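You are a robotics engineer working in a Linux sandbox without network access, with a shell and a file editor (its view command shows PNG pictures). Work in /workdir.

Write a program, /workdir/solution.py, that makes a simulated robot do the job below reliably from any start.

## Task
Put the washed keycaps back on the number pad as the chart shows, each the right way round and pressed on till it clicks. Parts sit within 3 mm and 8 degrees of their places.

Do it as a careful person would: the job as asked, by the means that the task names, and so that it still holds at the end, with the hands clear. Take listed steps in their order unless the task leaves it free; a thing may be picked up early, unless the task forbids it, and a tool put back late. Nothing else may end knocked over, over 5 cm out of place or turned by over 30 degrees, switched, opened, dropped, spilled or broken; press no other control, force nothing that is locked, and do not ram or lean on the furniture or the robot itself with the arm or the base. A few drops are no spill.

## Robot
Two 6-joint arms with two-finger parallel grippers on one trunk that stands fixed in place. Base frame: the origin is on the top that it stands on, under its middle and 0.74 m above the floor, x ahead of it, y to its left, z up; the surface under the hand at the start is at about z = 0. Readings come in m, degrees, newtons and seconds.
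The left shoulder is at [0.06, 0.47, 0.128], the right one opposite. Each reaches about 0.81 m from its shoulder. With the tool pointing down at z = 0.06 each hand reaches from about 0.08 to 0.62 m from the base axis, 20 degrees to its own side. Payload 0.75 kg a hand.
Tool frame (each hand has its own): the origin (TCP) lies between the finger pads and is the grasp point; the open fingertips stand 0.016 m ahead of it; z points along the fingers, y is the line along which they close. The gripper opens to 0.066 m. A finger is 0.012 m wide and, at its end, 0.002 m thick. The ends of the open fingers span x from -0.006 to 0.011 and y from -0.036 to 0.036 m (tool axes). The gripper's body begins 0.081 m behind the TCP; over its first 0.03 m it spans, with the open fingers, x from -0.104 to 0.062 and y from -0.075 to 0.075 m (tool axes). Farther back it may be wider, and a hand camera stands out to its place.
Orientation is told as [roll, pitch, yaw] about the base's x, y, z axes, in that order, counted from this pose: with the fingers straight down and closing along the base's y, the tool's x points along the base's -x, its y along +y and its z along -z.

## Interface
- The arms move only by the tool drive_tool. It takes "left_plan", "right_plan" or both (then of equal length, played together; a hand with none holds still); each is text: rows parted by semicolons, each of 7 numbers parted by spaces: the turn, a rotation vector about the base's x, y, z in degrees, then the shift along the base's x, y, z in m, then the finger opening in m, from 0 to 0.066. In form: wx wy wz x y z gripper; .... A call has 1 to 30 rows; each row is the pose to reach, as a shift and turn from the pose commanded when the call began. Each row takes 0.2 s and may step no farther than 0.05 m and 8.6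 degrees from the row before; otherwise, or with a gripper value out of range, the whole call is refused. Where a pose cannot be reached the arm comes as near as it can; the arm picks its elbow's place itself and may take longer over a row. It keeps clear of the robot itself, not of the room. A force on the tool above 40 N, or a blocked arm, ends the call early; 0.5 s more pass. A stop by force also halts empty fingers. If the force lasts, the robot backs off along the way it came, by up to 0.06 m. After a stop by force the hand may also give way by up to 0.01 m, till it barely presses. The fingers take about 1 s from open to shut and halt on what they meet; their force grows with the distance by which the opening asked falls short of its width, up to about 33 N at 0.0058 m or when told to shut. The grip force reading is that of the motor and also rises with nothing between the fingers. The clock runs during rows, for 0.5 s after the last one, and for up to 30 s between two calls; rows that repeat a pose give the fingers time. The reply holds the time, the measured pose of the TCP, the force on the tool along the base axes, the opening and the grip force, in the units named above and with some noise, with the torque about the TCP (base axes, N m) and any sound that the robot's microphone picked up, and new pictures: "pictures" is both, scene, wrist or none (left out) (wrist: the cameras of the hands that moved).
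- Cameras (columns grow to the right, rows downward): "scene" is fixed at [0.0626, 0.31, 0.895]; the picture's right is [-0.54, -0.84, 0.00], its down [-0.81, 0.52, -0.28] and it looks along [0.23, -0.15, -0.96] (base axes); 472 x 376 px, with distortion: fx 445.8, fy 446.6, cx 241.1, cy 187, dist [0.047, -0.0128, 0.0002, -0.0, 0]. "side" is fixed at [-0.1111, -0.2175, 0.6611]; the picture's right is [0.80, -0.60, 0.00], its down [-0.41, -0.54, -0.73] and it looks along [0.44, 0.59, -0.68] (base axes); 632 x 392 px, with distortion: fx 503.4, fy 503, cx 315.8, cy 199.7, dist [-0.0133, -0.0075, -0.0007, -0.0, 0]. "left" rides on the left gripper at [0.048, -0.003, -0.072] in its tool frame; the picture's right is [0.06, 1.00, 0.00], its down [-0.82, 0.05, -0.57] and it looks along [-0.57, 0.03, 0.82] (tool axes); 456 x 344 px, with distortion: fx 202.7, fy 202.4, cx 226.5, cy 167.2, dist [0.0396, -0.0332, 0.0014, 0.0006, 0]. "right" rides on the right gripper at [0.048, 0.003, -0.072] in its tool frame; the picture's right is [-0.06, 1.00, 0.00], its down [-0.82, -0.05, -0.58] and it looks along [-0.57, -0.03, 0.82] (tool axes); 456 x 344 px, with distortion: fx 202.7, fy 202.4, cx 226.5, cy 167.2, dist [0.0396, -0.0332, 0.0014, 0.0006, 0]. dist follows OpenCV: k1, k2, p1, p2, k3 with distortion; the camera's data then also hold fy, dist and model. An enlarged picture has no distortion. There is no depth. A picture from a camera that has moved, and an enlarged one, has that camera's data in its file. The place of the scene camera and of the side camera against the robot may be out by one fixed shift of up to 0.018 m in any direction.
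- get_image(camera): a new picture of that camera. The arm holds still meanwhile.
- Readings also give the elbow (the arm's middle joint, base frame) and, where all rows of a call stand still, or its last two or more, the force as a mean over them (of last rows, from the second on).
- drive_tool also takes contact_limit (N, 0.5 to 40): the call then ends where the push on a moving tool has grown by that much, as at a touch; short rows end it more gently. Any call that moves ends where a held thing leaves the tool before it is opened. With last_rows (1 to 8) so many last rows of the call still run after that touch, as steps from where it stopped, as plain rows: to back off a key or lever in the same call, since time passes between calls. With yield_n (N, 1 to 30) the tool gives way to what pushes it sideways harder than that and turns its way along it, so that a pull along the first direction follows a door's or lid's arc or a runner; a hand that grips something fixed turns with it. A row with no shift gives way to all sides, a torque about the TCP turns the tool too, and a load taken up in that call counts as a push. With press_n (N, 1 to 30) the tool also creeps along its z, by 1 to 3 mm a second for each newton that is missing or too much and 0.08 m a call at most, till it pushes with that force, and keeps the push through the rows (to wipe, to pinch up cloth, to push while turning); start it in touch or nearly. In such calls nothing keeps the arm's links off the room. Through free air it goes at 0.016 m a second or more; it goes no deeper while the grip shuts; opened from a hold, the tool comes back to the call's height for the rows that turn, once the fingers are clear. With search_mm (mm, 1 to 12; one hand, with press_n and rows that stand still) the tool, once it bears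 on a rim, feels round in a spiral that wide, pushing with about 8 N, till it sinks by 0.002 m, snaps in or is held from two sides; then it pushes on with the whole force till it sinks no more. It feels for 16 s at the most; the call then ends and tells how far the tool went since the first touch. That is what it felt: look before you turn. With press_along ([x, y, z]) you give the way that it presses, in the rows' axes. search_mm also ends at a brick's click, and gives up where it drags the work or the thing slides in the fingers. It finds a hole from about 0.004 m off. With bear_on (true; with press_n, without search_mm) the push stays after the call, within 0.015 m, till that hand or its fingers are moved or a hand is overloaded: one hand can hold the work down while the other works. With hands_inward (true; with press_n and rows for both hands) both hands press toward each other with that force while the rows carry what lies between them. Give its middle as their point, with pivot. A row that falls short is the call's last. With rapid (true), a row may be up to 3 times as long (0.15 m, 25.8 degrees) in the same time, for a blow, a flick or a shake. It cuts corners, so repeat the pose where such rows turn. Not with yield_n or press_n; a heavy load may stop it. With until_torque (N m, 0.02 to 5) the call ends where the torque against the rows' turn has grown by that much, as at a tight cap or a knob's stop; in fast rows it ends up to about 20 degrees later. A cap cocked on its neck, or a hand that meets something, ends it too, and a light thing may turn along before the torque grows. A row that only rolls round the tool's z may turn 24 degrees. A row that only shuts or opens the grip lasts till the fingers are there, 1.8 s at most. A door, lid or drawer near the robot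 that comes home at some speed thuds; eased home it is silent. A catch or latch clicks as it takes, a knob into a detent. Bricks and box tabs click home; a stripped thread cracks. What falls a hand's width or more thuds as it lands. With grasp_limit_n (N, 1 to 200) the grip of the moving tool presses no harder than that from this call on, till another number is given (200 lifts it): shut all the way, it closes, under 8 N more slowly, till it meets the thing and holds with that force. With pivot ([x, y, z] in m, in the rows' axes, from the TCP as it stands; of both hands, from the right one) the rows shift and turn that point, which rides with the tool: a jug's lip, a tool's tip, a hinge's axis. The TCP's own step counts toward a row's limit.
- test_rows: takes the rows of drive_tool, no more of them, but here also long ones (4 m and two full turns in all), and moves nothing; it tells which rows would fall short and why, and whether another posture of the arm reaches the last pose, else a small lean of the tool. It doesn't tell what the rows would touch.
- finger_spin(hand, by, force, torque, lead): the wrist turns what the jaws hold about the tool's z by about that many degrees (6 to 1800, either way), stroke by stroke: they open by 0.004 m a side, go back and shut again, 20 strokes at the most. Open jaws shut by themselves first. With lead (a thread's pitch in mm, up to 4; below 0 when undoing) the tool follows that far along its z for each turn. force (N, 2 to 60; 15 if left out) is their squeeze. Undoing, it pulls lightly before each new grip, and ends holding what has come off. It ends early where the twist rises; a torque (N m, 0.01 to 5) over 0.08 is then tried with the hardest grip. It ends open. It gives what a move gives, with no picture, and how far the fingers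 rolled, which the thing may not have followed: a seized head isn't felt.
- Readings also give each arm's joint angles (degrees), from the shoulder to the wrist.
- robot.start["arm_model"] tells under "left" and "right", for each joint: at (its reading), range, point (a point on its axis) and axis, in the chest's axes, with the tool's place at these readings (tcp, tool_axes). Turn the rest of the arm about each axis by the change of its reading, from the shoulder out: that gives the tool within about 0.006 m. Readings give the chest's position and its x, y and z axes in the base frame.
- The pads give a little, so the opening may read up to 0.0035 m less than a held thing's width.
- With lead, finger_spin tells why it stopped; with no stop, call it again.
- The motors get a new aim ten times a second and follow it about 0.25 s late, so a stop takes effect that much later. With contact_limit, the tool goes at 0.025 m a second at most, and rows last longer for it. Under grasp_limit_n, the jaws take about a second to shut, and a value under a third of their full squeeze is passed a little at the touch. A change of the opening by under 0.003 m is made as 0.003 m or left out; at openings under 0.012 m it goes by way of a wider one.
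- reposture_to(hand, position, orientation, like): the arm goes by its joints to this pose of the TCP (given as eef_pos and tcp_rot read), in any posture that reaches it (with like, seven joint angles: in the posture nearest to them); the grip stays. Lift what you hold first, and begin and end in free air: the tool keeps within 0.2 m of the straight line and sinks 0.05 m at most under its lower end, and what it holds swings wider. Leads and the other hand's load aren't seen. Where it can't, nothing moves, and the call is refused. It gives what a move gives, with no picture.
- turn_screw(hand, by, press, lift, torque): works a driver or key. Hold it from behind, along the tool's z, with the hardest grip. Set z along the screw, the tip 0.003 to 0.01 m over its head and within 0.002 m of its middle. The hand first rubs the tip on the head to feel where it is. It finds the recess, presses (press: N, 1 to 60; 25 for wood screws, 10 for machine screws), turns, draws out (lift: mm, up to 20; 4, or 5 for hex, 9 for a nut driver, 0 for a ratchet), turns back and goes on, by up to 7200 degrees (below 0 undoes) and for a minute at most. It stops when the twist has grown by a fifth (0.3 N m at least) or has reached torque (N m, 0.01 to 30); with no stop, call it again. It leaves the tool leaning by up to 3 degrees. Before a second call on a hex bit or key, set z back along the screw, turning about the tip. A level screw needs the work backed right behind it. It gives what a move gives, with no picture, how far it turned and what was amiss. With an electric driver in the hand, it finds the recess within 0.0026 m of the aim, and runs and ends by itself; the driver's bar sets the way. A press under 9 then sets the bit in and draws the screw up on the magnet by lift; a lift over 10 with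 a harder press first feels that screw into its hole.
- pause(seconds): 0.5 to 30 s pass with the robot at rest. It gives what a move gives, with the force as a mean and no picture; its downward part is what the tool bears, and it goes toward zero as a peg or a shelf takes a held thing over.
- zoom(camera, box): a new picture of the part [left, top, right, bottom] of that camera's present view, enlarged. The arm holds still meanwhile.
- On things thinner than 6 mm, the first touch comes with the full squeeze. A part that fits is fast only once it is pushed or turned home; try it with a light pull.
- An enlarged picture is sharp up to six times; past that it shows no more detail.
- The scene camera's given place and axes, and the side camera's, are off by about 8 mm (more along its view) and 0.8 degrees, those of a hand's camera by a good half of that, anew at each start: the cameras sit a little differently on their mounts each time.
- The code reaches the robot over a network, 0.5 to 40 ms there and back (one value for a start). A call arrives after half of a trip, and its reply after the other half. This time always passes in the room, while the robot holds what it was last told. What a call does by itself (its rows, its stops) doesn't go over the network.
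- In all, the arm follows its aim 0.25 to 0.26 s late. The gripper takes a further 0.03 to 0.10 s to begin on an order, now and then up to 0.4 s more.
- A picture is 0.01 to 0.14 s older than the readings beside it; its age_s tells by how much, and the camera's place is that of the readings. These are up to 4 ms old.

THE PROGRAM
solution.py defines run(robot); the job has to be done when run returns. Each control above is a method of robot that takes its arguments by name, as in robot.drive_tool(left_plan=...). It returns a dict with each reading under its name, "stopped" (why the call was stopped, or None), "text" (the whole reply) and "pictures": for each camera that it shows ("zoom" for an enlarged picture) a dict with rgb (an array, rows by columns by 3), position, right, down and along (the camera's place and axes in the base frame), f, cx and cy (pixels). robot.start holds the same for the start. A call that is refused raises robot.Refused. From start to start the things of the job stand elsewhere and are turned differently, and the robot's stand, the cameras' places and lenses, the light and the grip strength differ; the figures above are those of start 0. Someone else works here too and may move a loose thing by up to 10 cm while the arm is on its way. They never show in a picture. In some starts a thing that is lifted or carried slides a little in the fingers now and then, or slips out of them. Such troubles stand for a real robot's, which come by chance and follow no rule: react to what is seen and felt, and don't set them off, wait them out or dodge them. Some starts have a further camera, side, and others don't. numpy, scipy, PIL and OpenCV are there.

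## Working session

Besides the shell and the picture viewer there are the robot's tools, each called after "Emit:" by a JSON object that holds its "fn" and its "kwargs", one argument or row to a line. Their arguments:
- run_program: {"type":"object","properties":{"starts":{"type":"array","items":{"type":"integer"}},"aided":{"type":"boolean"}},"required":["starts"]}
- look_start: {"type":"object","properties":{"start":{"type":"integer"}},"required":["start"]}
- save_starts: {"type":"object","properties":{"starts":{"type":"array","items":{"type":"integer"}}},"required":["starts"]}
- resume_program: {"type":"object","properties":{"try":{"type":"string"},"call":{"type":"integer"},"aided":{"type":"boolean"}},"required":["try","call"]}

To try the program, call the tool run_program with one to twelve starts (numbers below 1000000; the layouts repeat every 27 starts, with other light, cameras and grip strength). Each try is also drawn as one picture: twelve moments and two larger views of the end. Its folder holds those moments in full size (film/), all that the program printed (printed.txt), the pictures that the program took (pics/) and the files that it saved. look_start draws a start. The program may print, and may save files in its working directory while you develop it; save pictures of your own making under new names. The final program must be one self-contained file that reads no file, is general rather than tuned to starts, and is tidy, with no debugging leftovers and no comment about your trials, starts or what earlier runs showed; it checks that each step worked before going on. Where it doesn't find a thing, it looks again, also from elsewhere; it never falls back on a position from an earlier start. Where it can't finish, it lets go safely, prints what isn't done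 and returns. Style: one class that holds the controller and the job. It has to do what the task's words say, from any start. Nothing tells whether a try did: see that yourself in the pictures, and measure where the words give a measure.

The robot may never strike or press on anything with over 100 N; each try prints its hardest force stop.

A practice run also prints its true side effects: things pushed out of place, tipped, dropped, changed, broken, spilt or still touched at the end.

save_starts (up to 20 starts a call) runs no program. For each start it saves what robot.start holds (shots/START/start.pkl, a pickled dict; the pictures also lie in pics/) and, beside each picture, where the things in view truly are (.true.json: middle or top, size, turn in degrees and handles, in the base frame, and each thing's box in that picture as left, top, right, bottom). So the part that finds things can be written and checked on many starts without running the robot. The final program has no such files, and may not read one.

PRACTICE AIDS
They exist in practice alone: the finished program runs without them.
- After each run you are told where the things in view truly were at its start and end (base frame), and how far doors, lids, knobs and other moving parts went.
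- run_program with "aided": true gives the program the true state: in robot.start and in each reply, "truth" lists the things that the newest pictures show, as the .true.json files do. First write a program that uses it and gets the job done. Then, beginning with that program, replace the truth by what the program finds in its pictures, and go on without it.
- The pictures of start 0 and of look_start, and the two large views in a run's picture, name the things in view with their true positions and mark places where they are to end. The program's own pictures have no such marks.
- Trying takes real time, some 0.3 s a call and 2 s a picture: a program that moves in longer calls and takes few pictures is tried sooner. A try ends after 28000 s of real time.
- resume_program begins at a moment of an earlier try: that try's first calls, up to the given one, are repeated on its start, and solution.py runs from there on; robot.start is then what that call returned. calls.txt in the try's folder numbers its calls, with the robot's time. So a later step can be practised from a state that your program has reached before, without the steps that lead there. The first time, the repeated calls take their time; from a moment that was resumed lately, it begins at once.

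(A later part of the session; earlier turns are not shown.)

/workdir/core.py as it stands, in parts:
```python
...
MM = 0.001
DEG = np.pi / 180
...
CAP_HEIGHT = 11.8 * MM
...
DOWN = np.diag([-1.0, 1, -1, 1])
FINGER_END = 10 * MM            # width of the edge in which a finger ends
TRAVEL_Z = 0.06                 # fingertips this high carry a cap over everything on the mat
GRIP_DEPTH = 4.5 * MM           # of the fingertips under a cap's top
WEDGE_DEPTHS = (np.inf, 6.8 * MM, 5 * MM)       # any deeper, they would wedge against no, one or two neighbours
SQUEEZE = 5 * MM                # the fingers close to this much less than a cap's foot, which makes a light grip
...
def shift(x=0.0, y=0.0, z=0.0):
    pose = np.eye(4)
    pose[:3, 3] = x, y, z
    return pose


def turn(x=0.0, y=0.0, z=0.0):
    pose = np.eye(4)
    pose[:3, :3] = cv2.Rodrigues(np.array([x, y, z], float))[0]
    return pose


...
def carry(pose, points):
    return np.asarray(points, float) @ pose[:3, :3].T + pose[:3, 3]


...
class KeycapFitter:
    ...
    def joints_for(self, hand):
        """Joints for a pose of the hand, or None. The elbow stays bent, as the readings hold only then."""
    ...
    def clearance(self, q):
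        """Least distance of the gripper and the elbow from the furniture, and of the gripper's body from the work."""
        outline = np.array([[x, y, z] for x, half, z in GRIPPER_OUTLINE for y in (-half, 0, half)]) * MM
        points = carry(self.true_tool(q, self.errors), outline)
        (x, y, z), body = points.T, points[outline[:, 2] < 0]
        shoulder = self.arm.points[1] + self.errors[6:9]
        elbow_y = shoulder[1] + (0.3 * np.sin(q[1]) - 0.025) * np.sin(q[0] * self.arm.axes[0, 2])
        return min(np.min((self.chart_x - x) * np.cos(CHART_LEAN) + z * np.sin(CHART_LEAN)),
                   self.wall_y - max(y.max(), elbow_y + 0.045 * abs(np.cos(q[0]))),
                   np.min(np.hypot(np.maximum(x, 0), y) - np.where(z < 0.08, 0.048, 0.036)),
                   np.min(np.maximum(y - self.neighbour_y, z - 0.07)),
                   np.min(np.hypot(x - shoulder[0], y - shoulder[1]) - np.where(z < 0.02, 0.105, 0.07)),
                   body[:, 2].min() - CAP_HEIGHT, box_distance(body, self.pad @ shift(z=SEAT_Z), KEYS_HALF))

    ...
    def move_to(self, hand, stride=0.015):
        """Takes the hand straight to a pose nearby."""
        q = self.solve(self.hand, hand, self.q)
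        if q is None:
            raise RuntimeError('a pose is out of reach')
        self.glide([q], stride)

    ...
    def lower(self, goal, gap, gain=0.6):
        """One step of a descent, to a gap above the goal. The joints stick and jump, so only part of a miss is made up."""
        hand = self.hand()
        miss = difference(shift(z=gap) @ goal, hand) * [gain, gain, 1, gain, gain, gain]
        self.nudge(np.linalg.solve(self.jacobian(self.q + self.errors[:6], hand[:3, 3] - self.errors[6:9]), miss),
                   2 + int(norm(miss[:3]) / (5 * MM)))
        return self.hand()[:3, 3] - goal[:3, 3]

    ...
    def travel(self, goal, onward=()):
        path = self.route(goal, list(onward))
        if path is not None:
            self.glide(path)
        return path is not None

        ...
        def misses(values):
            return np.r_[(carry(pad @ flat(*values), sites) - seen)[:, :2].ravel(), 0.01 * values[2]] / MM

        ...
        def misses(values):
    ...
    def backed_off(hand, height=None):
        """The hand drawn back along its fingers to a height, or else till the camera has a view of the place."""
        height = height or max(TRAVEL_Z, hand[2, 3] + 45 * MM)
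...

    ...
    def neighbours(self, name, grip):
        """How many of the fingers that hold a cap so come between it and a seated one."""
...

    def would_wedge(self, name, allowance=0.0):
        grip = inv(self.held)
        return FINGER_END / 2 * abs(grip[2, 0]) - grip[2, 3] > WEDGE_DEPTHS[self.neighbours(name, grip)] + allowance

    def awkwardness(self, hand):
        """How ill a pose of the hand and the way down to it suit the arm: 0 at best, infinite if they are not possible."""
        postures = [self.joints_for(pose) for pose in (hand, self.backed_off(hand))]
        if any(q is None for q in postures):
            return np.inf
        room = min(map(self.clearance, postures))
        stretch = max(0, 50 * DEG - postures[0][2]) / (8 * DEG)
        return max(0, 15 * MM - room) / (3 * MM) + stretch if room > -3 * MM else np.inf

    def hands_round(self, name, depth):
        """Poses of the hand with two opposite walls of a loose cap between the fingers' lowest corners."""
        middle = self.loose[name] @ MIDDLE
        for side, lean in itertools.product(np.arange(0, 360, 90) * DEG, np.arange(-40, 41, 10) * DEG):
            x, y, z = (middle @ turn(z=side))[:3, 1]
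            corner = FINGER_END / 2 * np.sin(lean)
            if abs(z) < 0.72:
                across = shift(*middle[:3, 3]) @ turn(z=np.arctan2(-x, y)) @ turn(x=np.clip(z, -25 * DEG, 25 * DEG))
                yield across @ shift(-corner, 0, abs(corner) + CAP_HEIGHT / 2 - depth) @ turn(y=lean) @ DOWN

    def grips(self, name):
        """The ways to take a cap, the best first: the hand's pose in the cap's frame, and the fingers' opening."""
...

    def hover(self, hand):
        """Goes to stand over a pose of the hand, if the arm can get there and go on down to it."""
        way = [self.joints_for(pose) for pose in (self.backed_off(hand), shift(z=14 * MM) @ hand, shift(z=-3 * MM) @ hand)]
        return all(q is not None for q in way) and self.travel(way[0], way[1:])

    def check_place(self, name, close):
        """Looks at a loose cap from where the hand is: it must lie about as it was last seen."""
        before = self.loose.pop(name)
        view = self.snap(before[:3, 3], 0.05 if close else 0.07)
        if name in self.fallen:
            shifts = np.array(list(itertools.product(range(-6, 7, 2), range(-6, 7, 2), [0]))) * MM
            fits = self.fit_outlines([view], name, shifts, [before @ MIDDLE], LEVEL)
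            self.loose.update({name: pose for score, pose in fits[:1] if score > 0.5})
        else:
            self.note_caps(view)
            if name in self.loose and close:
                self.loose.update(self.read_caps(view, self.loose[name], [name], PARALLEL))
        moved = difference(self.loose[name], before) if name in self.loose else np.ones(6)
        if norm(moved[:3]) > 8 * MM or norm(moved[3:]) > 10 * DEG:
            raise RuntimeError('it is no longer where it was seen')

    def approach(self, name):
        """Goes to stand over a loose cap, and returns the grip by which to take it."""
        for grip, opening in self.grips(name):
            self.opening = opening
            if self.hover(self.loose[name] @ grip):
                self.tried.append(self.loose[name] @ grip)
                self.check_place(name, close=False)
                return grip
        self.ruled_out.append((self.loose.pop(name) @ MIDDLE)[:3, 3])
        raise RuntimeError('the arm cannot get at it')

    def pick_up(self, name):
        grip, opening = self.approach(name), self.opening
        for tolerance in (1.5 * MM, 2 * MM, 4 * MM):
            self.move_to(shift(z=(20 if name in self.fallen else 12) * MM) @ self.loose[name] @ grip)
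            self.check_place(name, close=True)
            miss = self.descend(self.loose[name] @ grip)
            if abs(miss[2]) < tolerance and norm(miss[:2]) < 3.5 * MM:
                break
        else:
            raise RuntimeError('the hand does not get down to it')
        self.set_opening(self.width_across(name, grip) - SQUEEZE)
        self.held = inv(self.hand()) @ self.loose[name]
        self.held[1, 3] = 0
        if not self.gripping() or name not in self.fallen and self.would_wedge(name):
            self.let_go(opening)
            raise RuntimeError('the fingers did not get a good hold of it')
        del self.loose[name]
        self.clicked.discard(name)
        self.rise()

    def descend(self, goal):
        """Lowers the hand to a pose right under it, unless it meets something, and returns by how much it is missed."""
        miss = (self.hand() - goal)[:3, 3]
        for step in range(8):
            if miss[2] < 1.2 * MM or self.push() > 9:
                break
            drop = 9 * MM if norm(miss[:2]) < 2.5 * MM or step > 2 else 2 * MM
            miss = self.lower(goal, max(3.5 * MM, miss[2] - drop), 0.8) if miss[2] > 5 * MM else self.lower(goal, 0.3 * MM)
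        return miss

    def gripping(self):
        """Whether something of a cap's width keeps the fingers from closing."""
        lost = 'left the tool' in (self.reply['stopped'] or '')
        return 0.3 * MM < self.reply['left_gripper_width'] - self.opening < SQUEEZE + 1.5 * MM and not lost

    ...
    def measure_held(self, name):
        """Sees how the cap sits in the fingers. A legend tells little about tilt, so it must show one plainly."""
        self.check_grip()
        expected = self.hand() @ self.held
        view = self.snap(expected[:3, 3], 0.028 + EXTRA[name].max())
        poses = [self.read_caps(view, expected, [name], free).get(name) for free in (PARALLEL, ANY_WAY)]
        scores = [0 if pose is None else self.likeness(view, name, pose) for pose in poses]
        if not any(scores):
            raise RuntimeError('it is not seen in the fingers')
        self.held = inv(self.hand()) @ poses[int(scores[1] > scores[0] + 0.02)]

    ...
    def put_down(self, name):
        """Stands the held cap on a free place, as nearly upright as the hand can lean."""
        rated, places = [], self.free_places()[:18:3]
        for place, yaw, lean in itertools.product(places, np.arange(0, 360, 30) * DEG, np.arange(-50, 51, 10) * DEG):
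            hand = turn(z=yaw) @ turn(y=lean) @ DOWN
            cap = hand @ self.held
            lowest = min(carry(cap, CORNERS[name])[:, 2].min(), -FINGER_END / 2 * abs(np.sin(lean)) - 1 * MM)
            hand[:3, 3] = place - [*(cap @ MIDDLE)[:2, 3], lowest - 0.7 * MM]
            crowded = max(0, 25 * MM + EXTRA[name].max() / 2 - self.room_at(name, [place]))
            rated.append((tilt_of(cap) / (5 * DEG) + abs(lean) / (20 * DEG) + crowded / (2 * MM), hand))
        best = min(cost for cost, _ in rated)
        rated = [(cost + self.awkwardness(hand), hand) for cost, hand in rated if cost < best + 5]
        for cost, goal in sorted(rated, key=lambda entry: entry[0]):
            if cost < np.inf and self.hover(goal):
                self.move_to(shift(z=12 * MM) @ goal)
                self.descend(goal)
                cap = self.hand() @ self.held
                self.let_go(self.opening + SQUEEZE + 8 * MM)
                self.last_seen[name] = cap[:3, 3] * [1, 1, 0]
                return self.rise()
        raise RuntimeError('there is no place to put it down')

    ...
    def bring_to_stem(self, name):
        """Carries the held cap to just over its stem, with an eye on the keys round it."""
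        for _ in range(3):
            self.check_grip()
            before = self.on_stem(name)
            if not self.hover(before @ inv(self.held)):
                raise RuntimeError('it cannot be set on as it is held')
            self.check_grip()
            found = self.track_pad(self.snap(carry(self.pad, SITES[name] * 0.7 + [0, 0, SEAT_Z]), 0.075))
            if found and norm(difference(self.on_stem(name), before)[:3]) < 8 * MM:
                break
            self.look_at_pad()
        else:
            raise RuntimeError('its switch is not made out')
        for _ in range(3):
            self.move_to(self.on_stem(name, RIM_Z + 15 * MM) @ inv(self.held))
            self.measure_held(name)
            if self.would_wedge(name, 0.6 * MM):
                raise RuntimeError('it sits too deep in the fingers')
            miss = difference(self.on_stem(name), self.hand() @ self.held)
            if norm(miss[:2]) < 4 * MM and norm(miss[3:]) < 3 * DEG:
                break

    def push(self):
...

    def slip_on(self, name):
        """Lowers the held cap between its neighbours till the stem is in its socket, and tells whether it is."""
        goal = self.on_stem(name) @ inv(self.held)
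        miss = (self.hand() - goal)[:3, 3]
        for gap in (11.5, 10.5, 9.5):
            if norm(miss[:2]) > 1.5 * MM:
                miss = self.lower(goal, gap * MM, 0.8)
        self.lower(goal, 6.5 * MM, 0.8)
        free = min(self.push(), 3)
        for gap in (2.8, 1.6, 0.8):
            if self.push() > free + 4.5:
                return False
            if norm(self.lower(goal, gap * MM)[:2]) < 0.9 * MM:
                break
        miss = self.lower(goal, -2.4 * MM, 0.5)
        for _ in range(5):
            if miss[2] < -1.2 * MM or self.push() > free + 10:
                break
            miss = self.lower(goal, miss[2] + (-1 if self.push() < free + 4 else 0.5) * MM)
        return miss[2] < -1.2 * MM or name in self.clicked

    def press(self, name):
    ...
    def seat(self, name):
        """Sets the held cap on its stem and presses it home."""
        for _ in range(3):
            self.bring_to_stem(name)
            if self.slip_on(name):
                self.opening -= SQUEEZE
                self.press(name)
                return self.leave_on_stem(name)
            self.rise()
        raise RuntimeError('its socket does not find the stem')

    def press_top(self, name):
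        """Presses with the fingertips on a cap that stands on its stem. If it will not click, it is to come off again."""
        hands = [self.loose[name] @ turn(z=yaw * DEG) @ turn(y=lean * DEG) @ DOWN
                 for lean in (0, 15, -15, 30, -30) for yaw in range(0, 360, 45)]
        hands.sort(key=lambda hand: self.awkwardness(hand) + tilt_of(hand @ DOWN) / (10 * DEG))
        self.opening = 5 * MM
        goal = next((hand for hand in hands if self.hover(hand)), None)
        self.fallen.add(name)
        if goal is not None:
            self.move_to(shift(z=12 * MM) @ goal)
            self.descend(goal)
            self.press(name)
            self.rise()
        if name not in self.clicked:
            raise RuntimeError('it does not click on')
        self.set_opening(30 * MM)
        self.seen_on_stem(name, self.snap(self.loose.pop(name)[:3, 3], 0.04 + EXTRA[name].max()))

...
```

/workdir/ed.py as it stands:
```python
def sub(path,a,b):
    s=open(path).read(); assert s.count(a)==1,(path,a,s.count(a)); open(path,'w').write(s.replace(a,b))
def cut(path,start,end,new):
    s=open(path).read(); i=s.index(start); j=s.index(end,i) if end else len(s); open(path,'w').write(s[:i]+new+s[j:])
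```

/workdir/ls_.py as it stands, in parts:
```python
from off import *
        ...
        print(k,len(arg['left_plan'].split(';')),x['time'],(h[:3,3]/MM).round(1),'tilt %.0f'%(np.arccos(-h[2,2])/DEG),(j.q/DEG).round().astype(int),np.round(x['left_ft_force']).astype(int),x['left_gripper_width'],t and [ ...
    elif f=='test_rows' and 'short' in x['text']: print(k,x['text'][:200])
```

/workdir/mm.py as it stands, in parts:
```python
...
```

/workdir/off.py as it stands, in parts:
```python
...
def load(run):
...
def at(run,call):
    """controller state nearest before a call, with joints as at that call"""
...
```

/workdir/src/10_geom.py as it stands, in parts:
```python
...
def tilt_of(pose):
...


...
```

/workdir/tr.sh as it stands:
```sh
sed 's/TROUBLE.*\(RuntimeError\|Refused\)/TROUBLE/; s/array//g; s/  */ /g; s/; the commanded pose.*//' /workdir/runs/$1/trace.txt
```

```bash
cd /workdir && python3 - <<'E'
from off import *
import collections,re
j,D=at('39_0',87)
c=collections.Counter(re.sub(r'[\d.]+','',D['log'][k][2]['text'].split('(')[1][:50]) if '(' in D['log'][k][2]['text'] else 'ok' for k in range(88,136)); print(c)
for k in list(range(88,100))+list(range(139,146)):
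    if D['log'][k][0]=='test_rows': print(k,D['log'][k][2]['text'][22:150])
print((j.q/DEG).round())
for g,o in j.grips('num'):
    if o>0.025:
        h=j.loose['num']@g; print((j.joints_for(h)/DEG).round(),(j.joints_for(j.backed_off(h))/DEG).round(),round(tilt_of(g@DOWN)/DEG),round(j.awkwardness(h),1))
E
sh tr.sh 039_start0 | grep " num \| four " | cut -c1-200; python3 ls_.py 39_0 num 140 152
```

```text
Counter({"row : the arm would meet the robot's body; short": 48})
88 hort: row 19, 20, 21, 22, 23, 24, 25, 26, 27, 28, 29, 30 (row 19: the arm would meet the robot's body; short by 0.006 m and 0.0 
89 hort: row 20, 21, 22, 23, 24, 25, 26, 27, 28 (row 20: the arm would meet the robot's body; short by 0.004 m and 0.0 degrees; no 
90 hort: row 24, 25, 26, 27, 28, 29, 30 (row 24: the arm would meet the robot's body; short by 0.01 m and 0.0 degrees; no clear pos
91 hort: row 24, 25, 26, 27, 28, 29, 30 (row 24: the arm would meet the robot's body; short by 0.01 m and 0.0 degrees; no clear pos
92 hort: row 19, 20, 21, 22, 23, 24, 25, 26, 27, 28, 29, 30 (row 19: the arm would meet the robot's body; short by 0.003 m and 0.0 
93 hort: row 21, 22, 23, 24, 25, 26, 27, 28 (row 21: the arm would meet the robot's body; short by 0.009 m and 0.0 degrees; another
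94 hort: row 24, 25, 26, 27, 28, 29, 30 (row 24: the arm would meet the robot's body; short by 0.009 m and 0.0 degrees; another pos
95 hort: row 24, 25, 26, 27, 28, 29, 30 (row 24: the arm would meet the robot's body; short by 0.009 m and 0.0 degrees; another pos
96 hort: row 19, 20, 21, 22, 23, 24, 25, 26, 27, 28, 29, 30 (row 19: the arm would meet the robot's body; short by 0.006 m and 0.0 
97 hort: row 20, 21, 22, 23, 24, 25, 26, 27, 28 (row 20: the arm would meet the robot's body; short by 0.004 m and 0.0 degrees; no 
98 hort: row 24, 25, 26, 27, 28, 29, 30 (row 24: the arm would meet the robot's body; short by 0.01 m and 0.0 degrees; no clear pos
99 hort: row 24, 25, 26, 27, 28, 29, 30 (row 24: the arm would meet the robot's body; short by 0.01 m and 0.0 degrees; no clear pos
139 
[ 39.  -7. 108.   7.  85.  56.]
[100.  -3. 145.  -6.  69.  -8.] [101.  -7. 135.  -5.  82.  -9.] 30 2.3
[101.   6. 140.  -7.  75.  -7.] [102.   3. 128.  -6.  89.  -7.] 40 2.8
[  54.   -3.  150.   22.   70. -162.] [  49.   -7.  140.   17.   84. -160.] 40 4.1
[ 54.  -1. 149.  22.  69.  17.] [ 48.  -5. 139.  17.  84.  19.] 40 5.5
#135 83s num TROUBLE the arm cannot get at it TRUE [ 54 345 6] -109 0
#135 83s num SEARCH from [ 54. 346. 12.] TRUE [ 54 345 6] -109 0
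#138 88s num FOUND True [ 54. 346. 12.] False TRUE [ 54 345 6] -109 0
#149 106s num picked 4.7:(-0.8 0.3 5.2)2N 3.5:(-0.0 1.2 2.8)1N 0.3:(0.7 -0.7 0.7)1N | w 0.014 held [-2.5 0. -1.5 0.1 30.1 -0. ] 0 d4.0
#154 111s num held [-2.7 -0.3 -1.4 0.3 30.1 -0.9] 0 d3.9 pad [247.5 249.7 -90.2]
#158 116s num slip True 6.5:(0.8 -0.4 9.6)1N 2.8:(0.9 -1.2 6.7)2N 1.6:(0.2 -0.2 1.3)2N -2.4:(0.1 0.7 -2.0)2N
#160 119s num press True 32.5[ 0 -2 18] 32.5[ 1 -2 2]
#331 332s four picked 4.0:(0.5 -0.5 4.3)1N 0.3:(0.5 0.1 0.3)2N | w 0.0143 held [ 3.4 0. -1.1 -0.1 -39.5 0.3] 0 d4.3
#337 343s four TROUBLE it is not seen in the fingers TRUE [244 282 47] -88 0
#346 362s four PUT [ 92. 213. 0.] tilt 1 3.5:(1.2 1.7 2.9)0N 0.3:(0.4 1.1 0.5)2N | TRUE [ 93 212 6] 0 0
#346 362s four SEARCH from [ 92. 213. 0.] TRUE [ 93 212 6] 0 0
#349 366s four FOUND True [ 91. 214. 12.] False TRUE [ 93 212 6] 0 0
#358 377s four picked 3.5:(-0.3 0.7 4.2)1N 0.3:(0.3 0.3 -0.2)1N | w 0.0146 held [-1.9 0. -3.5 -0. 20.2 -0.1] 0 d5.3
#363 383s four held [-1.1 -0.6 -3.9 -0.4 20.2 1.9] 0 d5.7 pad [244.2 253.3 -88.3]
#366 387s four slip True 6.5:(0.2 0.9 6.8)0N 2.8:(0.5 0.3 3.3)2N -2.4:(-0.0 0.3 -2.6)2N
#368 389s four press True 30.2[ 1 -1 18] 30.3[0 0 3]
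140 17 92.5 [264.4 218.2 102.7] tilt 1 [ 50  -2 114   0  68   4] [-1  1  1] 0.0263 [[0.054, 0.346, 0.006], -109.0, 0]  
141 17 96.4 [ 48.1 323.4  60. ] tilt 30 [100  -7 136  -5  82 -10] [ 0 -4 -2] 0.0263 [[0.054, 0.346, 0.006], -109.0, 0]  
143 8 98.6 [ 54.4 349.1  22.8] tilt 30 [100  -6 144  -6  72  -9] [0 0 2] 0.0263 [[0.054, 0.346, 0.006], -109.0, 0]  
145 4 99.9 [ 54.4 349.1  14.3] tilt 30 [100  -4 145  -6  70  -8] [0 0 2] 0.0263 [[0.054, 0.346, 0.006], -109.0, 0]  
146 3 101.0 [ 55.2 350.   11.9] tilt 30 [100  -3 145  -6  70  -8] [0 0 1] 0.0263 [[0.054, 0.346, 0.006], -109.0, 0]  
147 3 102.1 [ 55.9 348.1   9.8] tilt 30 [ 99  -3 144  -6  69  -8] [0 0 1] 0.0263 [[0.054, 0.346, 0.006], -109.0, 0]  
148 2 103.4 [ 55.9 348.7   9.6] tilt 30 [ 99  -3 145  -6  69  -8] [ 0 -1  4] 0.014 [[0.055, 0.346, 0.006], -109.0, 0]  
149 10 106.0 [ 47.  328.3  58.5] tilt 31 [100  -7 136  -5  82  -9] [ 0  1 -2] 0.014 [[0.047, 0.325, 0.055], -108.0, 1]  
151 15 109.5 [286.3 253.7  78.2] tilt 30 [ 55  15 103 -18  89 -33] [-1  2  0] 0.014 [[0.288, 0.252, 0.074], -90.0, 0]  
```

```bash
cd /workdir && python3 - <<'E'
import pickle,numpy as np
L=pickle.load(open('layouts.pkl','rb'))
P=[(s,n,*t['centre'][:2]) for s,d in L.items() for n,t in d.items() if n!='number pad']
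def top(f,k=12): print([(s,n,round(f(x,y)*1000),round(np.degrees(np.arctan2(y-.47,x-.06)))) for s,n,x,y in sorted(P,key=lambda p:f(p[2],p[3]))[:k]],'\n')
top(lambda x,y:np.hypot(x-.06,y-.47),14); top(lambda x,y:-np.hypot(x-.06,y-.47),8); top(lambda x,y:np.hypot(x,y),6)
print(sorted({(d['number pad']['centre'][0],d['number pad']['centre'][1],d['number pad']['yaw']) for d in L.values()}))
E
```

```text
[(0, 'num', 124, -93), (5, 'num', 128, -98), (1, 'num', 129, -69), (15, 'num', 129, -12), (23, 'num', 129, -66), (4, 'num', 129, -19), (7, 'nine', 131, -27), (7, 'num', 132, -97), (13, 'four', 139, 7), (2, 'nine', 139, -58), (21, 'four', 143, -75), (11, 'num', 144, -80), (8, 'nine', 145, -53), (26, 'four', 146, -53)] 

[(2, 'star', -643, -55), (26, 'star', -624, -52), (12, 'star', -611, -63), (11, 'star', -609, -61), (18, 'star', -601, -62), (20, 'star', -601, -53), (24, 'star', -597, -55), (8, 'star', -588, -52)] 

[(12, 'two', 71, -89), (7, 'two', 76, -89), (3, 'seven', 89, -88), (11, 'seven', 90, -88), (24, 'two', 102, -85), (22, 'two', 109, -84)] 

[(0.255, 0.15, -90.0), (0.255, 0.2, -90.0), (0.255, 0.25, -90.0), (0.275, 0.198, -76.0), (0.305, 0.15, -90.0), (0.305, 0.2, -90.0), (0.305, 0.25, -90.0), (0.327, 0.197, -2.0), (0.361, 0.182, -113.0), (0.368, 0.143, -90.0), (0.383, 0.212, -88.0)]
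```

```bash
cd /workdir && python3 - <<'E'
from ed import *
p='src/01_const.py'
sub(p,"GRIP_DEPTH = 4.5 * MM ","GRIP_DEPTH = 4.8 * MM ")
sub(p,"(np.inf, 6.8 * MM, 5 * MM)       #","(np.inf, 6.8 * MM, 6 * MM)       #")
sub(p,"WEDGE_DEPTHS =","LEAST_DEPTH = 2.7 * MM          # any shallower, they would squeeze the cap out\nWEDGE_DEPTHS =")
p='src/20_arm.py'
sub(p,"np.where(z < 0.02, 0.105, 0.07)),","np.where(z < 0.02, 0.09, 0.07)) / 2,")
p='src/50_job.py'
sub(p,"shift(-corner, 0, abs(corner) + CAP_HEIGHT / 2 - depth)","shift(-corner, 0, 0.85 * abs(corner) + CAP_HEIGHT / 2 - depth)")
cut(p,"    def hover(","    def check_place(",'''    def hover(self, hand, wary=True):
        """Goes to stand over a pose of the hand, if the arm can get there and go on down to it."""
        above, below = self.joints_for(self.backed_off(hand)), self.joints_for(hand @ shift(z=3 * MM))
        return above is not None and below is not None and self.travel(above, [below] if wary else [])

    def draw_near(self, hand, gap=12 * MM):
        self.move_to(self.backed_off(hand, hand[2, 3] + gap))

''')
sub(p,"""        for grip, opening in self.grips(name):
            self.opening = opening
            if self.hover(self.loose[name] @ grip):""","""        for wary, (grip, opening) in itertools.product((True, False), self.grips(name)):
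            self.opening = opening
            if self.hover(self.loose[name] @ grip, wary):""")
sub(p,"""        grip, opening = self.approach(name), self.opening
""","""        grip = self.approach(name)
        opening = self.opening
""")
sub(p,"self.move_to(shift(z=(20 if name in self.fallen else 12) * MM) @ self.loose[name] @ grip)","self.draw_near(self.loose[name] @ grip, (20 if name in self.fallen else 12) * MM)")
cut(p,"    def descend(","    def gripping(",'''    def descend(self, goal):
        """Takes the hand along its fingers down to a pose, unless it meets something. Returns by how much it misses."""
        for step in range(8):
            hand = self.hand()
            gap, aside = hand[2, 3] - goal[2, 3], norm((hand - self.backed_off(goal, hand[2, 3]))[:2, 3])
            if gap < 1.1 * MM or self.push() > 9:
                break
            drop = 9 * MM if aside < 2.5 * MM or step > 2 else 2 * MM
            gap, gain = (max(3.5 * MM, gap - drop), 0.8) if gap > 5 * MM else (0.3 * MM, 0.6)
            self.lower(self.backed_off(goal, goal[2, 3] + gap), 0, gain)
        return (self.hand() - goal)[:3, 3]

''')
sub(p,"""                self.move_to(shift(z=12 * MM) @ goal)
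                self.descend(goal)""","""                self.draw_near(goal)
                self.descend(goal)""")
sub(p,"""            self.move_to(shift(z=12 * MM) @ goal)
            self.descend(goal)""","""            self.draw_near(goal)
            self.descend(goal)""")
cut(p,"    def would_wedge(","    def awkwardness(",'''    def held_well(self, name, allowance=0.0):
        """Whether the fingers reach down a cap's walls far enough to press it on, and no farther than they may."""
        grip = inv(self.held)
        depth = FINGER_END / 2 * abs(grip[2, 0]) - grip[2, 3]
        return LEAST_DEPTH < depth < WEDGE_DEPTHS[self.neighbours(name, grip)] + allowance

''')
sub(p,"name not in self.fallen and self.would_wedge(name):","not (name in self.fallen or self.held_well(name)):")
sub(p,"""            if self.would_wedge(name, 0.6 * MM):
                raise RuntimeError('it sits too deep in the fingers')""","""            if not self.held_well(name, 0.6 * MM):
                raise RuntimeError('it has slid in the fingers')""")
sub(p,"scores[0] + 0.02","scores[0] + 0.004")
sub(p,"""        for _ in range(5):
            if miss[2] < -1.2 * MM or self.push() > free + 10:
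                break
            miss = self.lower(goal, miss[2] + (-1 if self.push() < free + 4 else 0.5) * MM)
        return miss[2] < -1.2 * MM or name in self.clicked
""","""        for _ in range(7):
            touching = self.push() > free + 4
            if miss[2] < (-1.9 if touching else -1.2) * MM or name in self.clicked:
                return True
            if self.push() > free + 10:
                break
            miss = self.lower(goal, miss[2] + (0.5 if touching else -1) * MM)
        return name in self.clicked
""")
sub(p,'''presses it home."""
        for _ in range(3):''','''presses it home."""
        for _ in range(2):''')
sub(p,"""        hands = [self.loose[name] @ turn(z=yaw * DEG) @ turn(y=lean * DEG) @ DOWN
""","""        hands = [self.loose[name] @ turn(z=yaw * DEG) @ turn(y=lean * DEG) @ shift(-np.sign(lean) * FINGER_END / 2) @ DOWN
""")
E
sh build.sh; python3 - <<'E'
from core import *
for lean in (15,-15):
    h=turn(y=lean*DEG)@shift(-np.sign(lean)*FINGER_END/2)@DOWN; print(carry(h,[[.005,0,0],[-.005,0,0]]).round(4))
E
```

```text
[[-0.0097  0.      0.0026]
 [ 0.      0.      0.    ]]
[[0.     0.     0.    ]
 [0.0097 0.     0.0026]]
```

Emit:
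{"fn": "run_program", "kwargs": {
  "starts": [1,7,14,15,21,23,22,27],
  "aided": true
}}

```text
start 1: the program ran to its end; ended at 668 s after 555 calls; force stops 0; side effects: none; picture: runs/040_start1/film.png
truly, at the start (base frame, m): number pad middle [0.305, 0.25, 0.011], turned -90.0 degrees; num keycap middle [0.106, 0.35, 0.006], turned 83.0 degrees; slash keycap middle [0.316, 0.352, 0.006], turned -143.0 degrees; star keycap middle [0.267, 0.133, 0.006], turned -124.0 degrees; minus keycap middle [0.169, 0.231, 0.006], turned -86.0 degrees; seven keycap middle [0.184, 0.171, 0.006], turned 46.0 degrees; eight keycap middle [0.199, 0.27, 0.006], turned -110.0 degrees; nine keycap middle [0.144, 0.278, 0.006], turned -114.0 degrees; plus keycap middle [0.449, 0.233, 0.006], turned 57.0 degrees; four keycap middle [0.243, 0.422, 0.006], turned 80.0 degrees; five keycap middle [0.369, 0.083, 0.006], turned 143.0 degrees; six keycap middle [0.321, 0.141, 0.006], turned 97.0 degrees; one keycap middle [0.268, 0.355, 0.006], turned -62.0 degrees; two keycap middle [0.096, 0.138, 0.006], turned -164.0 degrees; three keycap middle [0.284, 0.177, 0.006], turned 12.0 degrees; enter keycap middle [0.409, 0.33, 0.006], turned -161.0 degrees
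truly, at the end (base frame, m): number pad middle [0.298, 0.261, 0.011], turned -91.0 degrees; num keycap middle [0.33, 0.289, 0.029], turned -90.0 degrees; slash keycap middle [0.33, 0.27, 0.029], turned -91.0 degrees; star keycap middle [0.33, 0.251, 0.029], turned -91.0 degrees; minus keycap middle [0.33, 0.232, 0.029], turned -90.0 degrees; seven keycap middle [0.311, 0.289, 0.029], turned -90.0 degrees; eight keycap middle [0.311, 0.27, 0.029], turned -90.0 degrees; nine keycap middle [0.311, 0.251, 0.029], turned -91.0 degrees; plus keycap middle [0.301, 0.232, 0.029], turned -90.0 degrees; four keycap middle [0.292, 0.29, 0.029], turned -90.0 degrees; five keycap middle [0.292, 0.271, 0.029], turned -91.0 degrees; six keycap middle [0.292, 0.252, 0.029], turned -91.0 degrees; one keycap middle [0.273, 0.29, 0.029], turned -90.0 degrees; two keycap middle [0.273, 0.271, 0.029], turned -91.0 degrees; three keycap middle [0.273, 0.252, 0.029], turned -91.0 degrees; enter keycap middle [0.263, 0.233, 0.029], turned -90.0 degrees
All caps are pressed on.
{'test_rows': [66, 24.420040369033813], 'drive_tool': [358, 751.685605764389], 'zoom': [131, 119.74603652954102]}

start 7: the program ran to its end; ended at 748 s after 606 calls; force stops 0; side effects: none; picture: runs/040_start7/film.png
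truly, at the start (base frame, m): number pad middle [0.255, 0.25, 0.011], turned -90.0 degrees; num keycap middle [0.043, 0.339, 0.006], turned 140.0 degrees; slash keycap middle [0.23, 0.342, 0.006], turned -108.0 degrees; star keycap middle [0.317, 0.159, 0.006], turned -126.0 degrees; minus keycap middle [0.046, 0.242, 0.006], turned 3.0 degrees; seven keycap middle [0.074, 0.176, 0.006], turned 107.0 degrees; eight keycap middle [0.164, 0.282, 0.006], turned 10.0 degrees; nine keycap middle [0.176, 0.41, 0.006], turned -101.0 degrees; plus keycap middle [0.402, 0.201, 0.006], turned 118.0 degrees; four keycap middle [0.222, 0.482, 0.006], turned -109.0 degrees; five keycap middle [0.288, 0.1, 0.006], turned -7.0 degrees; six keycap middle [0.249, 0.174, 0.006], turned 155.0 degrees; one keycap middle [0.393, 0.269, 0.006], turned -14.0 degrees; two keycap middle [0.066, 0.038, 0.006], turned -100.0 degrees; three keycap middle [0.093, 0.254, 0.006], turned -130.0 degrees; enter keycap middle [0.36, 0.352, 0.006], turned -156.0 degrees
truly, at the end (base frame, m): number pad middle [0.246, 0.265, 0.011], turned -87.0 degrees; num keycap middle [0.277, 0.295, 0.029], turned -86.0 degrees; slash keycap middle [0.278, 0.276, 0.029], turned -87.0 degrees; star keycap middle [0.279, 0.257, 0.029], turned -87.0 degrees; minus keycap middle [0.28, 0.238, 0.029], turned -87.0 degrees; seven keycap middle [0.258, 0.294, 0.029], turned -87.0 degrees; eight keycap middle [0.259, 0.275, 0.029], turned -87.0 degrees; nine keycap middle [0.26, 0.256, 0.029], turned -90.0 degrees; plus keycap middle [0.251, 0.237, 0.029], turned -87.0 degrees; four keycap middle [0.239, 0.293, 0.029], turned -87.0 degrees; five keycap middle [0.24, 0.274, 0.029], turned -88.0 degrees; six keycap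 middle [0.241, 0.255, 0.029], turned -87.0 degrees; one keycap middle [0.22, 0.292, 0.029], turned -88.0 degrees; two keycap middle [0.221, 0.273, 0.029], turned -85.0 degrees; three keycap middle [0.222, 0.254, 0.029], turned -87.0 degrees; enter keycap middle [0.213, 0.235, 0.029], turned -87.0 degrees
All caps are pressed on.
{'test_rows': [71, 28.859455347061157], 'drive_tool': [397, 906.4010512828827], 'zoom': [138, 126.70065355300903]}

start 14: the program ran to its end; ended at 680 s after 561 calls; force stops 0; side effects: none; picture: runs/040_start14/film.png
truly, at the start (base frame, m): number pad middle [0.255, 0.2, 0.011], turned -90.0 degrees; num keycap middle [0.307, 0.439, 0.006], turned 160.0 degrees; slash keycap middle [0.161, 0.299, 0.006], turned -81.0 degrees; star keycap middle [0.295, 0.024, 0.006], turned -112.0 degrees; minus keycap middle [0.147, 0.21, 0.006], turned -74.0 degrees; seven keycap middle [0.148, 0.116, 0.006], turned 170.0 degrees; eight keycap middle [0.204, 0.342, 0.006], turned -96.0 degrees; nine keycap middle [0.019, 0.243, 0.006], turned -74.0 degrees; plus keycap middle [0.37, 0.162, 0.006], turned 160.0 degrees; four keycap middle [0.23, 0.298, 0.006], turned -6.0 degrees; five keycap middle [0.282, 0.064, 0.006], turned 15.0 degrees; six keycap middle [0.283, 0.11, 0.006], turned -92.0 degrees; one keycap middle [0.247, 0.383, 0.006], turned 10.0 degrees; two keycap middle [0.197, 0.013, 0.006], turned 169.0 degrees; three keycap middle [0.195, 0.089, 0.006], turned -45.0 degrees; enter keycap middle [0.387, 0.283, 0.006], turned 151.0 degrees
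truly, at the end (base frame, m): number pad middle [0.25, 0.212, 0.011], turned -91.0 degrees; num keycap middle [0.282, 0.24, 0.029], turned -91.0 degrees; slash keycap middle [0.282, 0.221, 0.029], turned -90.0 degrees; star keycap middle [0.282, 0.202, 0.029], turned -91.0 degrees; minus keycap middle [0.281, 0.183, 0.029], turned -91.0 degrees; seven keycap middle [0.263, 0.24, 0.029], turned -90.0 degrees; eight keycap middle [0.263, 0.221, 0.029], turned -90.0 degrees; nine keycap middle [0.263, 0.202, 0.029], turned -91.0 degrees; plus keycap middle [0.253, 0.183, 0.029], turned -91.0 degrees; four keycap middle [0.244, 0.24, 0.029], turned -91.0 degrees; five keycap middle [0.244, 0.221, 0.029], turned -91.0 degrees; six keycap middle [0.244, 0.202, 0.029], turned -91.0 degrees; one keycap middle [0.225, 0.241, 0.029], turned -94.0 degrees; two keycap middle [0.225, 0.222, 0.029], turned -91.0 degrees; three keycap middle [0.224, 0.203, 0.029], turned -90.0 degrees; enter keycap middle [0.215, 0.184, 0.029], turned -91.0 degrees
Cap "num" needs another try: it is no longer where it was seen
All caps are pressed on.
{'test_rows': [63, 24.15918207168579], 'drive_tool': [376, 821.4322612285614], 'zoom': [122, 114.82849526405334]}

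start 15: the program ran to its end; ended at 711 s after 616 calls; force stops 0; side effects: none; picture: runs/040_start15/film.png
truly, at the start (base frame, m): number pad middle [0.305, 0.25, 0.011], turned -90.0 degrees; num keycap middle [0.186, 0.444, 0.006], turned 168.0 degrees; slash keycap middle [0.212, 0.294, 0.006], turned 153.0 degrees; star keycap middle [0.415, 0.135, 0.006], turned -33.0 degrees; minus keycap middle [0.159, 0.196, 0.006], turned -60.0 degrees; seven keycap middle [0.225, 0.143, 0.006], turned 163.0 degrees; eight keycap middle [0.314, 0.434, 0.006], turned -141.0 degrees; nine keycap middle [0.138, 0.245, 0.006], turned -39.0 degrees; plus keycap middle [0.43, 0.246, 0.006], turned 20.0 degrees; four keycap middle [0.377, 0.518, 0.006], turned -11.0 degrees; five keycap middle [0.404, 0.183, 0.006], turned 103.0 degrees; six keycap middle [0.345, 0.137, 0.006], turned -71.0 degrees; one keycap middle [0.277, 0.343, 0.006], turned 55.0 degrees; two keycap middle [0.119, 0.159, 0.006], turned -14.0 degrees; three keycap middle [0.209, 0.194, 0.006], turned -122.0 degrees; enter keycap middle [0.401, 0.449, 0.006], turned 135.0 degrees
truly, at the end (base frame, m): number pad middle [0.303, 0.255, 0.011], turned -92.0 degrees; num keycap middle [0.117, 0.41, 0.006], turned -178.0 degrees; slash keycap middle [0.336, 0.264, 0.029], turned -92.0 degrees; star keycap middle [0.335, 0.245, 0.029], turned -92.0 degrees; minus keycap middle [0.334, 0.226, 0.029], turned -91.0 degrees; seven keycap middle [0.317, 0.283, 0.029], turned -92.0 degrees; eight keycap middle [0.317, 0.264, 0.029], turned -92.0 degrees; nine keycap middle [0.316, 0.245, 0.029], turned -92.0 degrees; plus keycap middle [0.306, 0.226, 0.029], turned -92.0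 degrees; four keycap middle [0.298, 0.284, 0.029], turned -92.0 degrees; five keycap middle [0.297, 0.265, 0.029], turned -92.0 degrees; six keycap middle [0.297, 0.246, 0.029], turned -92.0 degrees; one keycap middle [0.279, 0.285, 0.029], turned -92.0 degrees; two keycap middle [0.278, 0.266, 0.029], turned -92.0 degrees; three keycap middle [0.278, 0.247, 0.029], turned -92.0 degrees; enter keycap middle [0.268, 0.228, 0.029], turned -91.0 degrees
Cap "num" needs another try: it is no longer where it was seen
Cap "num" needs another try: the arm cannot get at it
Cap "num" needs another try: the arm cannot get at it
Cap "num" needs another try: the arm cannot get at it
Cap "num" needs another try: the arm cannot get at it
Cap "num" needs another try: the arm cannot get at it
Cap "num" needs another try: the arm cannot get at it
Cap "num" needs another try: the arm cannot get at it
Cap "num" needs another try: the arm cannot get at it
Cap "num" needs another try: the arm cannot get at it
Cap "num" needs another try: the arm cannot get at it
Cap "num" needs another try: the arm cannot get at it
Cap "num" needs another try: the arm cannot get at it
Cap "num" needs another try: the arm cannot get at it
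Cap "num" needs another try: the arm cannot get at it
Cap "num" needs another try: the arm cannot get at it
Cap "num" needs another try: the arm cannot get at it
Cap "num" needs another try: the arm cannot get at it
Cap "num" needs another try: the arm cannot get at it
Cap "num" needs another try: the arm cannot get at it
Cap "num" needs another try: the arm cannot get at it
Cap "num" needs another try: the arm cannot get at it
Cap "num" needs another try: the arm cannot get at it
Cap "num" needs another try: the arm cannot get at it
Cap "num" needs another try: the arm cannot get at it
Cap "num" needs another try: the arm cannot get at it
Cap "num" needs another try: the arm cannot get at it
Cap "num" needs another try: the arm cannot get at it
Cap "num" needs another try: the arm cannot get at it
Cap "num" needs another try: the arm cannot get at it
Cap "num" needs another try: the arm cannot get at it
Cap "num" needs another try: the arm cannot get at it
Cap "num" needs another try: the arm cannot get at it
Cap "num" needs another try: the arm cannot get at it
Cap "num" needs another try: the arm cannot get at it
Cap "num" needs another try: the arm cannot get at it
Not pressed on: num
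{'test_rows': [70, 25.014002323150635], 'drive_tool': [372, 792.958509683609], 'zoom': [174, 154.4276773929596]}

start 21: the program ran to its end; ended at 777 s after 641 calls; force stops 0; side effects: none; picture: runs/040_start21/film.png
truly, at the start (base frame, m): number pad middle [0.275, 0.198, 0.011], turned -76.0 degrees; num keycap middle [0.231, 0.505, 0.006], turned -70.0 degrees; slash keycap middle [0.412, 0.23, 0.006], turned -101.0 degrees; star keycap middle [0.325, -0.007, 0.006], turned 47.0 degrees; minus keycap middle [0.194, 0.064, 0.006], turned 178.0 degrees; seven keycap middle [0.117, 0.11, 0.006], turned 55.0 degrees; eight keycap middle [0.199, 0.305, 0.006], turned -114.0 degrees; nine keycap middle [0.163, 0.242, 0.006], turned -129.0 degrees; plus keycap middle [0.389, 0.129, 0.006], turned 147.0 degrees; four keycap middle [0.098, 0.332, 0.006], turned -152.0 degrees; five keycap middle [0.376, 0.042, 0.006], turned -59.0 degrees; six keycap middle [0.326, 0.078, 0.006], turned 136.0 degrees; one keycap middle [0.384, 0.344, 0.006], turned 21.0 degrees; two keycap middle [0.158, 0.105, 0.006], turned -123.0 degrees; three keycap middle [0.165, 0.188, 0.006], turned -106.0 degrees; enter keycap middle [0.383, 0.396, 0.006], turned 113.0 degrees
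truly, at the end (base frame, m): number pad middle [0.267, 0.214, 0.011], turned -78.0 degrees; num keycap middle [0.293, 0.248, 0.029], turned -78.0 degrees; slash keycap middle [0.297, 0.23, 0.029], turned -78.0 degrees; star keycap middle [0.301, 0.211, 0.029], turned -77.0 degrees; minus keycap middle [0.305, 0.192, 0.029], turned -78.0 degrees; seven keycap middle [0.274, 0.244, 0.029], turned -78.0 degrees; eight keycap middle [0.278, 0.226, 0.029], turned -78.0 degrees; nine keycap middle [0.282, 0.207, 0.029], turned -78.0 degrees; plus keycap middle [0.277, 0.186, 0.029], turned -78.0 degrees; four keycap middle [0.255, 0.24, 0.029], turned -79.0 degrees; five keycap middle [0.259, 0.222, 0.029], turned -78.0 degrees; six keycap middle [0.263, 0.203, 0.029], turned -78.0 degrees; one keycap middle [0.237, 0.236, 0.029], turned -78.0 degrees; two keycap middle [0.241, 0.218, 0.029], turned -78.0 degrees; three keycap middle [0.245, 0.199, 0.029], turned -78.0 degrees; enter keycap middle [0.239, 0.178, 0.029], turned -78.0 degrees
Cap "minus" needs another try: stopped in row 4 (left hand): the held thing left the tool; the commanded pose is now the measured one
Cap "six" needs another try: stopped in row 4 (left hand): the held thing left the tool; the commanded pose is now the measured one
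Cap "one" needs another try: it is no longer where it was seen
Cap "zero" needs another try: stopped in row 6 (left hand): the held thing left the tool; the commanded pose is now the measured one
All caps are pressed on.
{'drive_tool': [395, 858.5963356494904], 'test_rows': [87, 38.5770046710968], 'zoom': [159, 150.57826805114746]}

start 23: the program ran to its end; ended at 776 s after 623 calls; force stops 0; side effects: none; picture: runs/040_start23/film.png
truly, at the start (base frame, m): number pad middle [0.327, 0.197, 0.011], turned -2.0 degrees; num keycap middle [0.112, 0.352, 0.006], turned -123.0 degrees; slash keycap middle [0.288, 0.316, 0.006], turned -111.0 degrees; star keycap middle [0.334, -0.007, 0.006], turned -66.0 degrees; minus keycap middle [0.171, 0.101, 0.006], turned -62.0 degrees; seven keycap middle [0.246, 0.179, 0.006], turned -15.0 degrees; eight keycap middle [0.247, 0.267, 0.006], turned 37.0 degrees; nine keycap middle [0.108, 0.243, 0.006], turned 150.0 degrees; plus keycap middle [0.415, 0.132, 0.006], turned -68.0 degrees; four keycap middle [0.219, 0.44, 0.006], turned -141.0 degrees; five keycap middle [0.24, 0.136, 0.006], turned -103.0 degrees; six keycap middle [0.24, 0.059, 0.006], turned -179.0 degrees; one keycap middle [0.41, 0.201, 0.006], turned -169.0 degrees; two keycap middle [0.181, 0.033, 0.006], turned 36.0 degrees; three keycap middle [0.172, 0.155, 0.006], turned -51.0 degrees; enter keycap middle [0.387, 0.376, 0.006], turned -127.0 degrees
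truly, at the end (base frame, m): number pad middle [0.318, 0.201, 0.011], turned -3.0 degrees; num keycap middle [0.291, 0.235, 0.029], turned -3.0 degrees; slash keycap middle [0.31, 0.234, 0.029], turned -3.0 degrees; star keycap middle [0.329, 0.233, 0.029], turned -5.0 degrees; minus keycap middle [0.348, 0.232, 0.029], turned -4.0 degrees; seven keycap middle [0.29, 0.216, 0.029], turned -2.0 degrees; eight keycap middle [0.309, 0.215, 0.029], turned -3.0 degrees; nine keycap middle [0.328, 0.214, 0.029], turned -3.0 degrees; plus keycap middle [0.347, 0.203, 0.029], turned -3.0 degrees; four keycap middle [0.289, 0.197, 0.029], turned 1.0 degrees; five keycap middle [0.308, 0.196, 0.029], turned -3.0 degrees; six keycap middle [0.327, 0.195, 0.029], turned -3.0 degrees; one keycap middle [0.288, 0.178, 0.029], turned -3.0 degrees; two keycap middle [0.307, 0.177, 0.029], turned -3.0 degrees; three keycap middle [0.326, 0.176, 0.029], turned -3.0 degrees; enter keycap middle [0.345, 0.165, 0.029], turned -3.0 degrees
All caps are pressed on.
{'drive_tool': [414, 862.330958366394], 'test_rows': [77, 25.142569065093994], 'zoom': [132, 117.4473168849945]}

start 22: the program ran to its end; ended at 676 s after 549 calls; force stops 0; side effects: none; picture: runs/040_start22/film.png
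truly, at the start (base frame, m): number pad middle [0.305, 0.15, 0.011], turned -90.0 degrees; num keycap middle [0.23, 0.371, 0.006], turned 48.0 degrees; slash keycap middle [0.208, 0.178, 0.006], turned -45.0 degrees; star keycap middle [0.209, 0.07, 0.006], turned -138.0 degrees; minus keycap middle [0.178, 0.229, 0.006], turned 93.0 degrees; seven keycap middle [0.218, -0.005, 0.006], turned 61.0 degrees; eight keycap middle [0.252, 0.294, 0.006], turned -174.0 degrees; nine keycap middle [0.084, 0.239, 0.006], turned 41.0 degrees; plus keycap middle [0.422, 0.095, 0.006], turned -164.0 degrees; four keycap middle [0.288, 0.339, 0.006], turned 53.0 degrees; five keycap middle [0.331, -0.012, 0.006], turned -116.0 degrees; six keycap middle [0.323, 0.029, 0.006], turned -5.0 degrees; one keycap middle [0.428, 0.203, 0.006], turned -36.0 degrees; two keycap middle [0.104, 0.032, 0.006], turned -126.0 degrees; three keycap middle [0.283, 0.067, 0.006], turned -28.0 degrees; enter keycap middle [0.367, 0.254, 0.006], turned 97.0 degrees
truly, at the end (base frame, m): number pad middle [0.298, 0.161, 0.011], turned -88.0 degrees; num keycap middle [0.329, 0.191, 0.029], turned -90.0 degrees; slash keycap middle [0.33, 0.172, 0.029], turned -88.0 degrees; star keycap middle [0.33, 0.153, 0.029], turned -87.0 degrees; minus keycap middle [0.331, 0.134, 0.029], turned -88.0 degrees; seven keycap middle [0.31, 0.19, 0.029], turned -89.0 degrees; eight keycap middle [0.311, 0.171, 0.029], turned -87.0 degrees; nine keycap middle [0.311, 0.152, 0.029], turned -88.0 degrees; plus keycap middle [0.303, 0.132, 0.029], turned -87.0 degrees; four keycap middle [0.291, 0.189, 0.029], turned -88.0 degrees; five keycap middle [0.291, 0.17, 0.029], turned -88.0 degrees; six keycap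 middle [0.292, 0.151, 0.029], turned -88.0 degrees; one keycap middle [0.272, 0.188, 0.029], turned -88.0 degrees; two keycap middle [0.272, 0.169, 0.029], turned -88.0 degrees; three keycap middle [0.273, 0.15, 0.029], turned -87.0 degrees; enter keycap middle [0.265, 0.131, 0.029], turned -88.0 degrees
All caps are pressed on.
{'drive_tool': [356, 753.9016399383545], 'test_rows': [65, 21.78402590751648], 'zoom': [128, 116.14117980003357]}

start 27: the program ran to its end; ended at 6042 s after 4889 calls; force stops 0; side effects: none; picture: runs/040_start27/film.png
truly, at the start (base frame, m): number pad middle [0.255, 0.25, 0.011], turned -90.0 degrees; num keycap middle [0.054, 0.346, 0.006], turned -109.0 degrees; slash keycap middle [0.283, 0.365, 0.006], turned -130.0 degrees; star keycap middle [0.295, 0.056, 0.006], turned -88.0 degrees; minus keycap middle [0.27, 0.099, 0.006], turned -78.0 degrees; seven keycap middle [0.085, 0.151, 0.006], turned 110.0 degrees; eight keycap middle [0.339, 0.341, 0.006], turned 26.0 degrees; nine keycap middle [0.164, 0.329, 0.006], turned 144.0 degrees; plus keycap middle [0.432, 0.26, 0.006], turned -125.0 degrees; four keycap middle [0.206, 0.446, 0.006], turned 122.0 degrees; five keycap middle [0.348, 0.122, 0.006], turned -157.0 degrees; six keycap middle [0.308, 0.14, 0.006], turned -107.0 degrees; one keycap middle [0.409, 0.322, 0.006], turned -74.0 degrees; two keycap middle [0.18, 0.04, 0.006], turned 77.0 degrees; three keycap middle [0.189, 0.131, 0.006], turned 36.0 degrees; enter keycap middle [0.291, 0.444, 0.006], turned 100.0 degrees
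truly, at the end (base frame, m): number pad middle [0.25, 0.261, 0.011], turned -91.0 degrees; num keycap middle [0.283, 0.289, 0.029], turned -91.0 degrees; slash keycap middle [0.282, 0.27, 0.029], turned -90.0 degrees; star keycap middle [0.282, 0.251, 0.029], turned -91.0 degrees; minus keycap middle [0.282, 0.232, 0.029], turned -91.0 degrees; seven keycap middle [0.264, 0.289, 0.029], turned -91.0 degrees; eight keycap middle [0.263, 0.27, 0.029], turned -91.0 degrees; nine keycap middle [0.263, 0.251, 0.029], turned -91.0 degrees; plus keycap middle [0.253, 0.232, 0.029], turned -91.0 degrees; four keycap middle [0.244, 0.289, 0.029], turned -91.0 degrees; five keycap middle [0.244, 0.27, 0.029], turned -90.0 degrees; six keycap middle [0.244, 0.251, 0.029], turned -90.0 degrees; one keycap middle [0.225, 0.29, 0.029], turned -90.0 degrees; two keycap middle [0.165, 0.005, 0.006], turned -150.0 degrees; three keycap middle [0.225, 0.251, 0.029], turned -91.0 degrees; enter keycap middle [0.215, 0.232, 0.029], turned -91.0 degrees
Cap "four" needs another try: it is not seen in the fingers
Cap "two" needs another try: stopped in row 6 (left hand): the held thing left the tool; the commanded pose is now the measured one
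Cap "two" needs another try: the arm cannot get at it
Cap "two" needs another try: the arm cannot get at it
Cap "two" needs another try: the arm cannot get at it
Cap "two" needs another try: the arm cannot get at it
Cap "two" needs another try: the arm cannot get at it
Cap "two" needs another try: the arm cannot get at it
Cap "two" needs another try: it is no longer where it was seen
Cap "two" needs another try: the arm cannot get at it
Cap "two" needs another try: the arm cannot get at it
Cap "two" needs another try: the arm cannot get at it
Cap "two" needs another try: the arm cannot get at it
Cap "zero" needs another try: the fingers did not get a good hold of it
Cap "two" needs another try: the arm cannot get at it
Cap "two" needs another try: the arm cannot get at it
Cap "two" needs another try: the arm cannot get at it
Cap "two" needs another try: the arm cannot get at it
Cap "two" needs another try: the arm cannot get at it
Cap "two" needs another try: the arm cannot get at it
Cap "two" needs another try: the arm cannot get at it
Cap "two" needs another try: the arm cannot get at it
Cap "two" needs another try: the arm cannot get at it
Cap "two" needs another try: the arm cannot get at it
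Cap "two" needs another try: the arm cannot get at it
Not pressed on: two
{'test_rows': [1147, 734.8846323490143], 'drive_tool': [1719, 5177.721686124802], 'zoom': [2023, 1972.9202575683594]}
```

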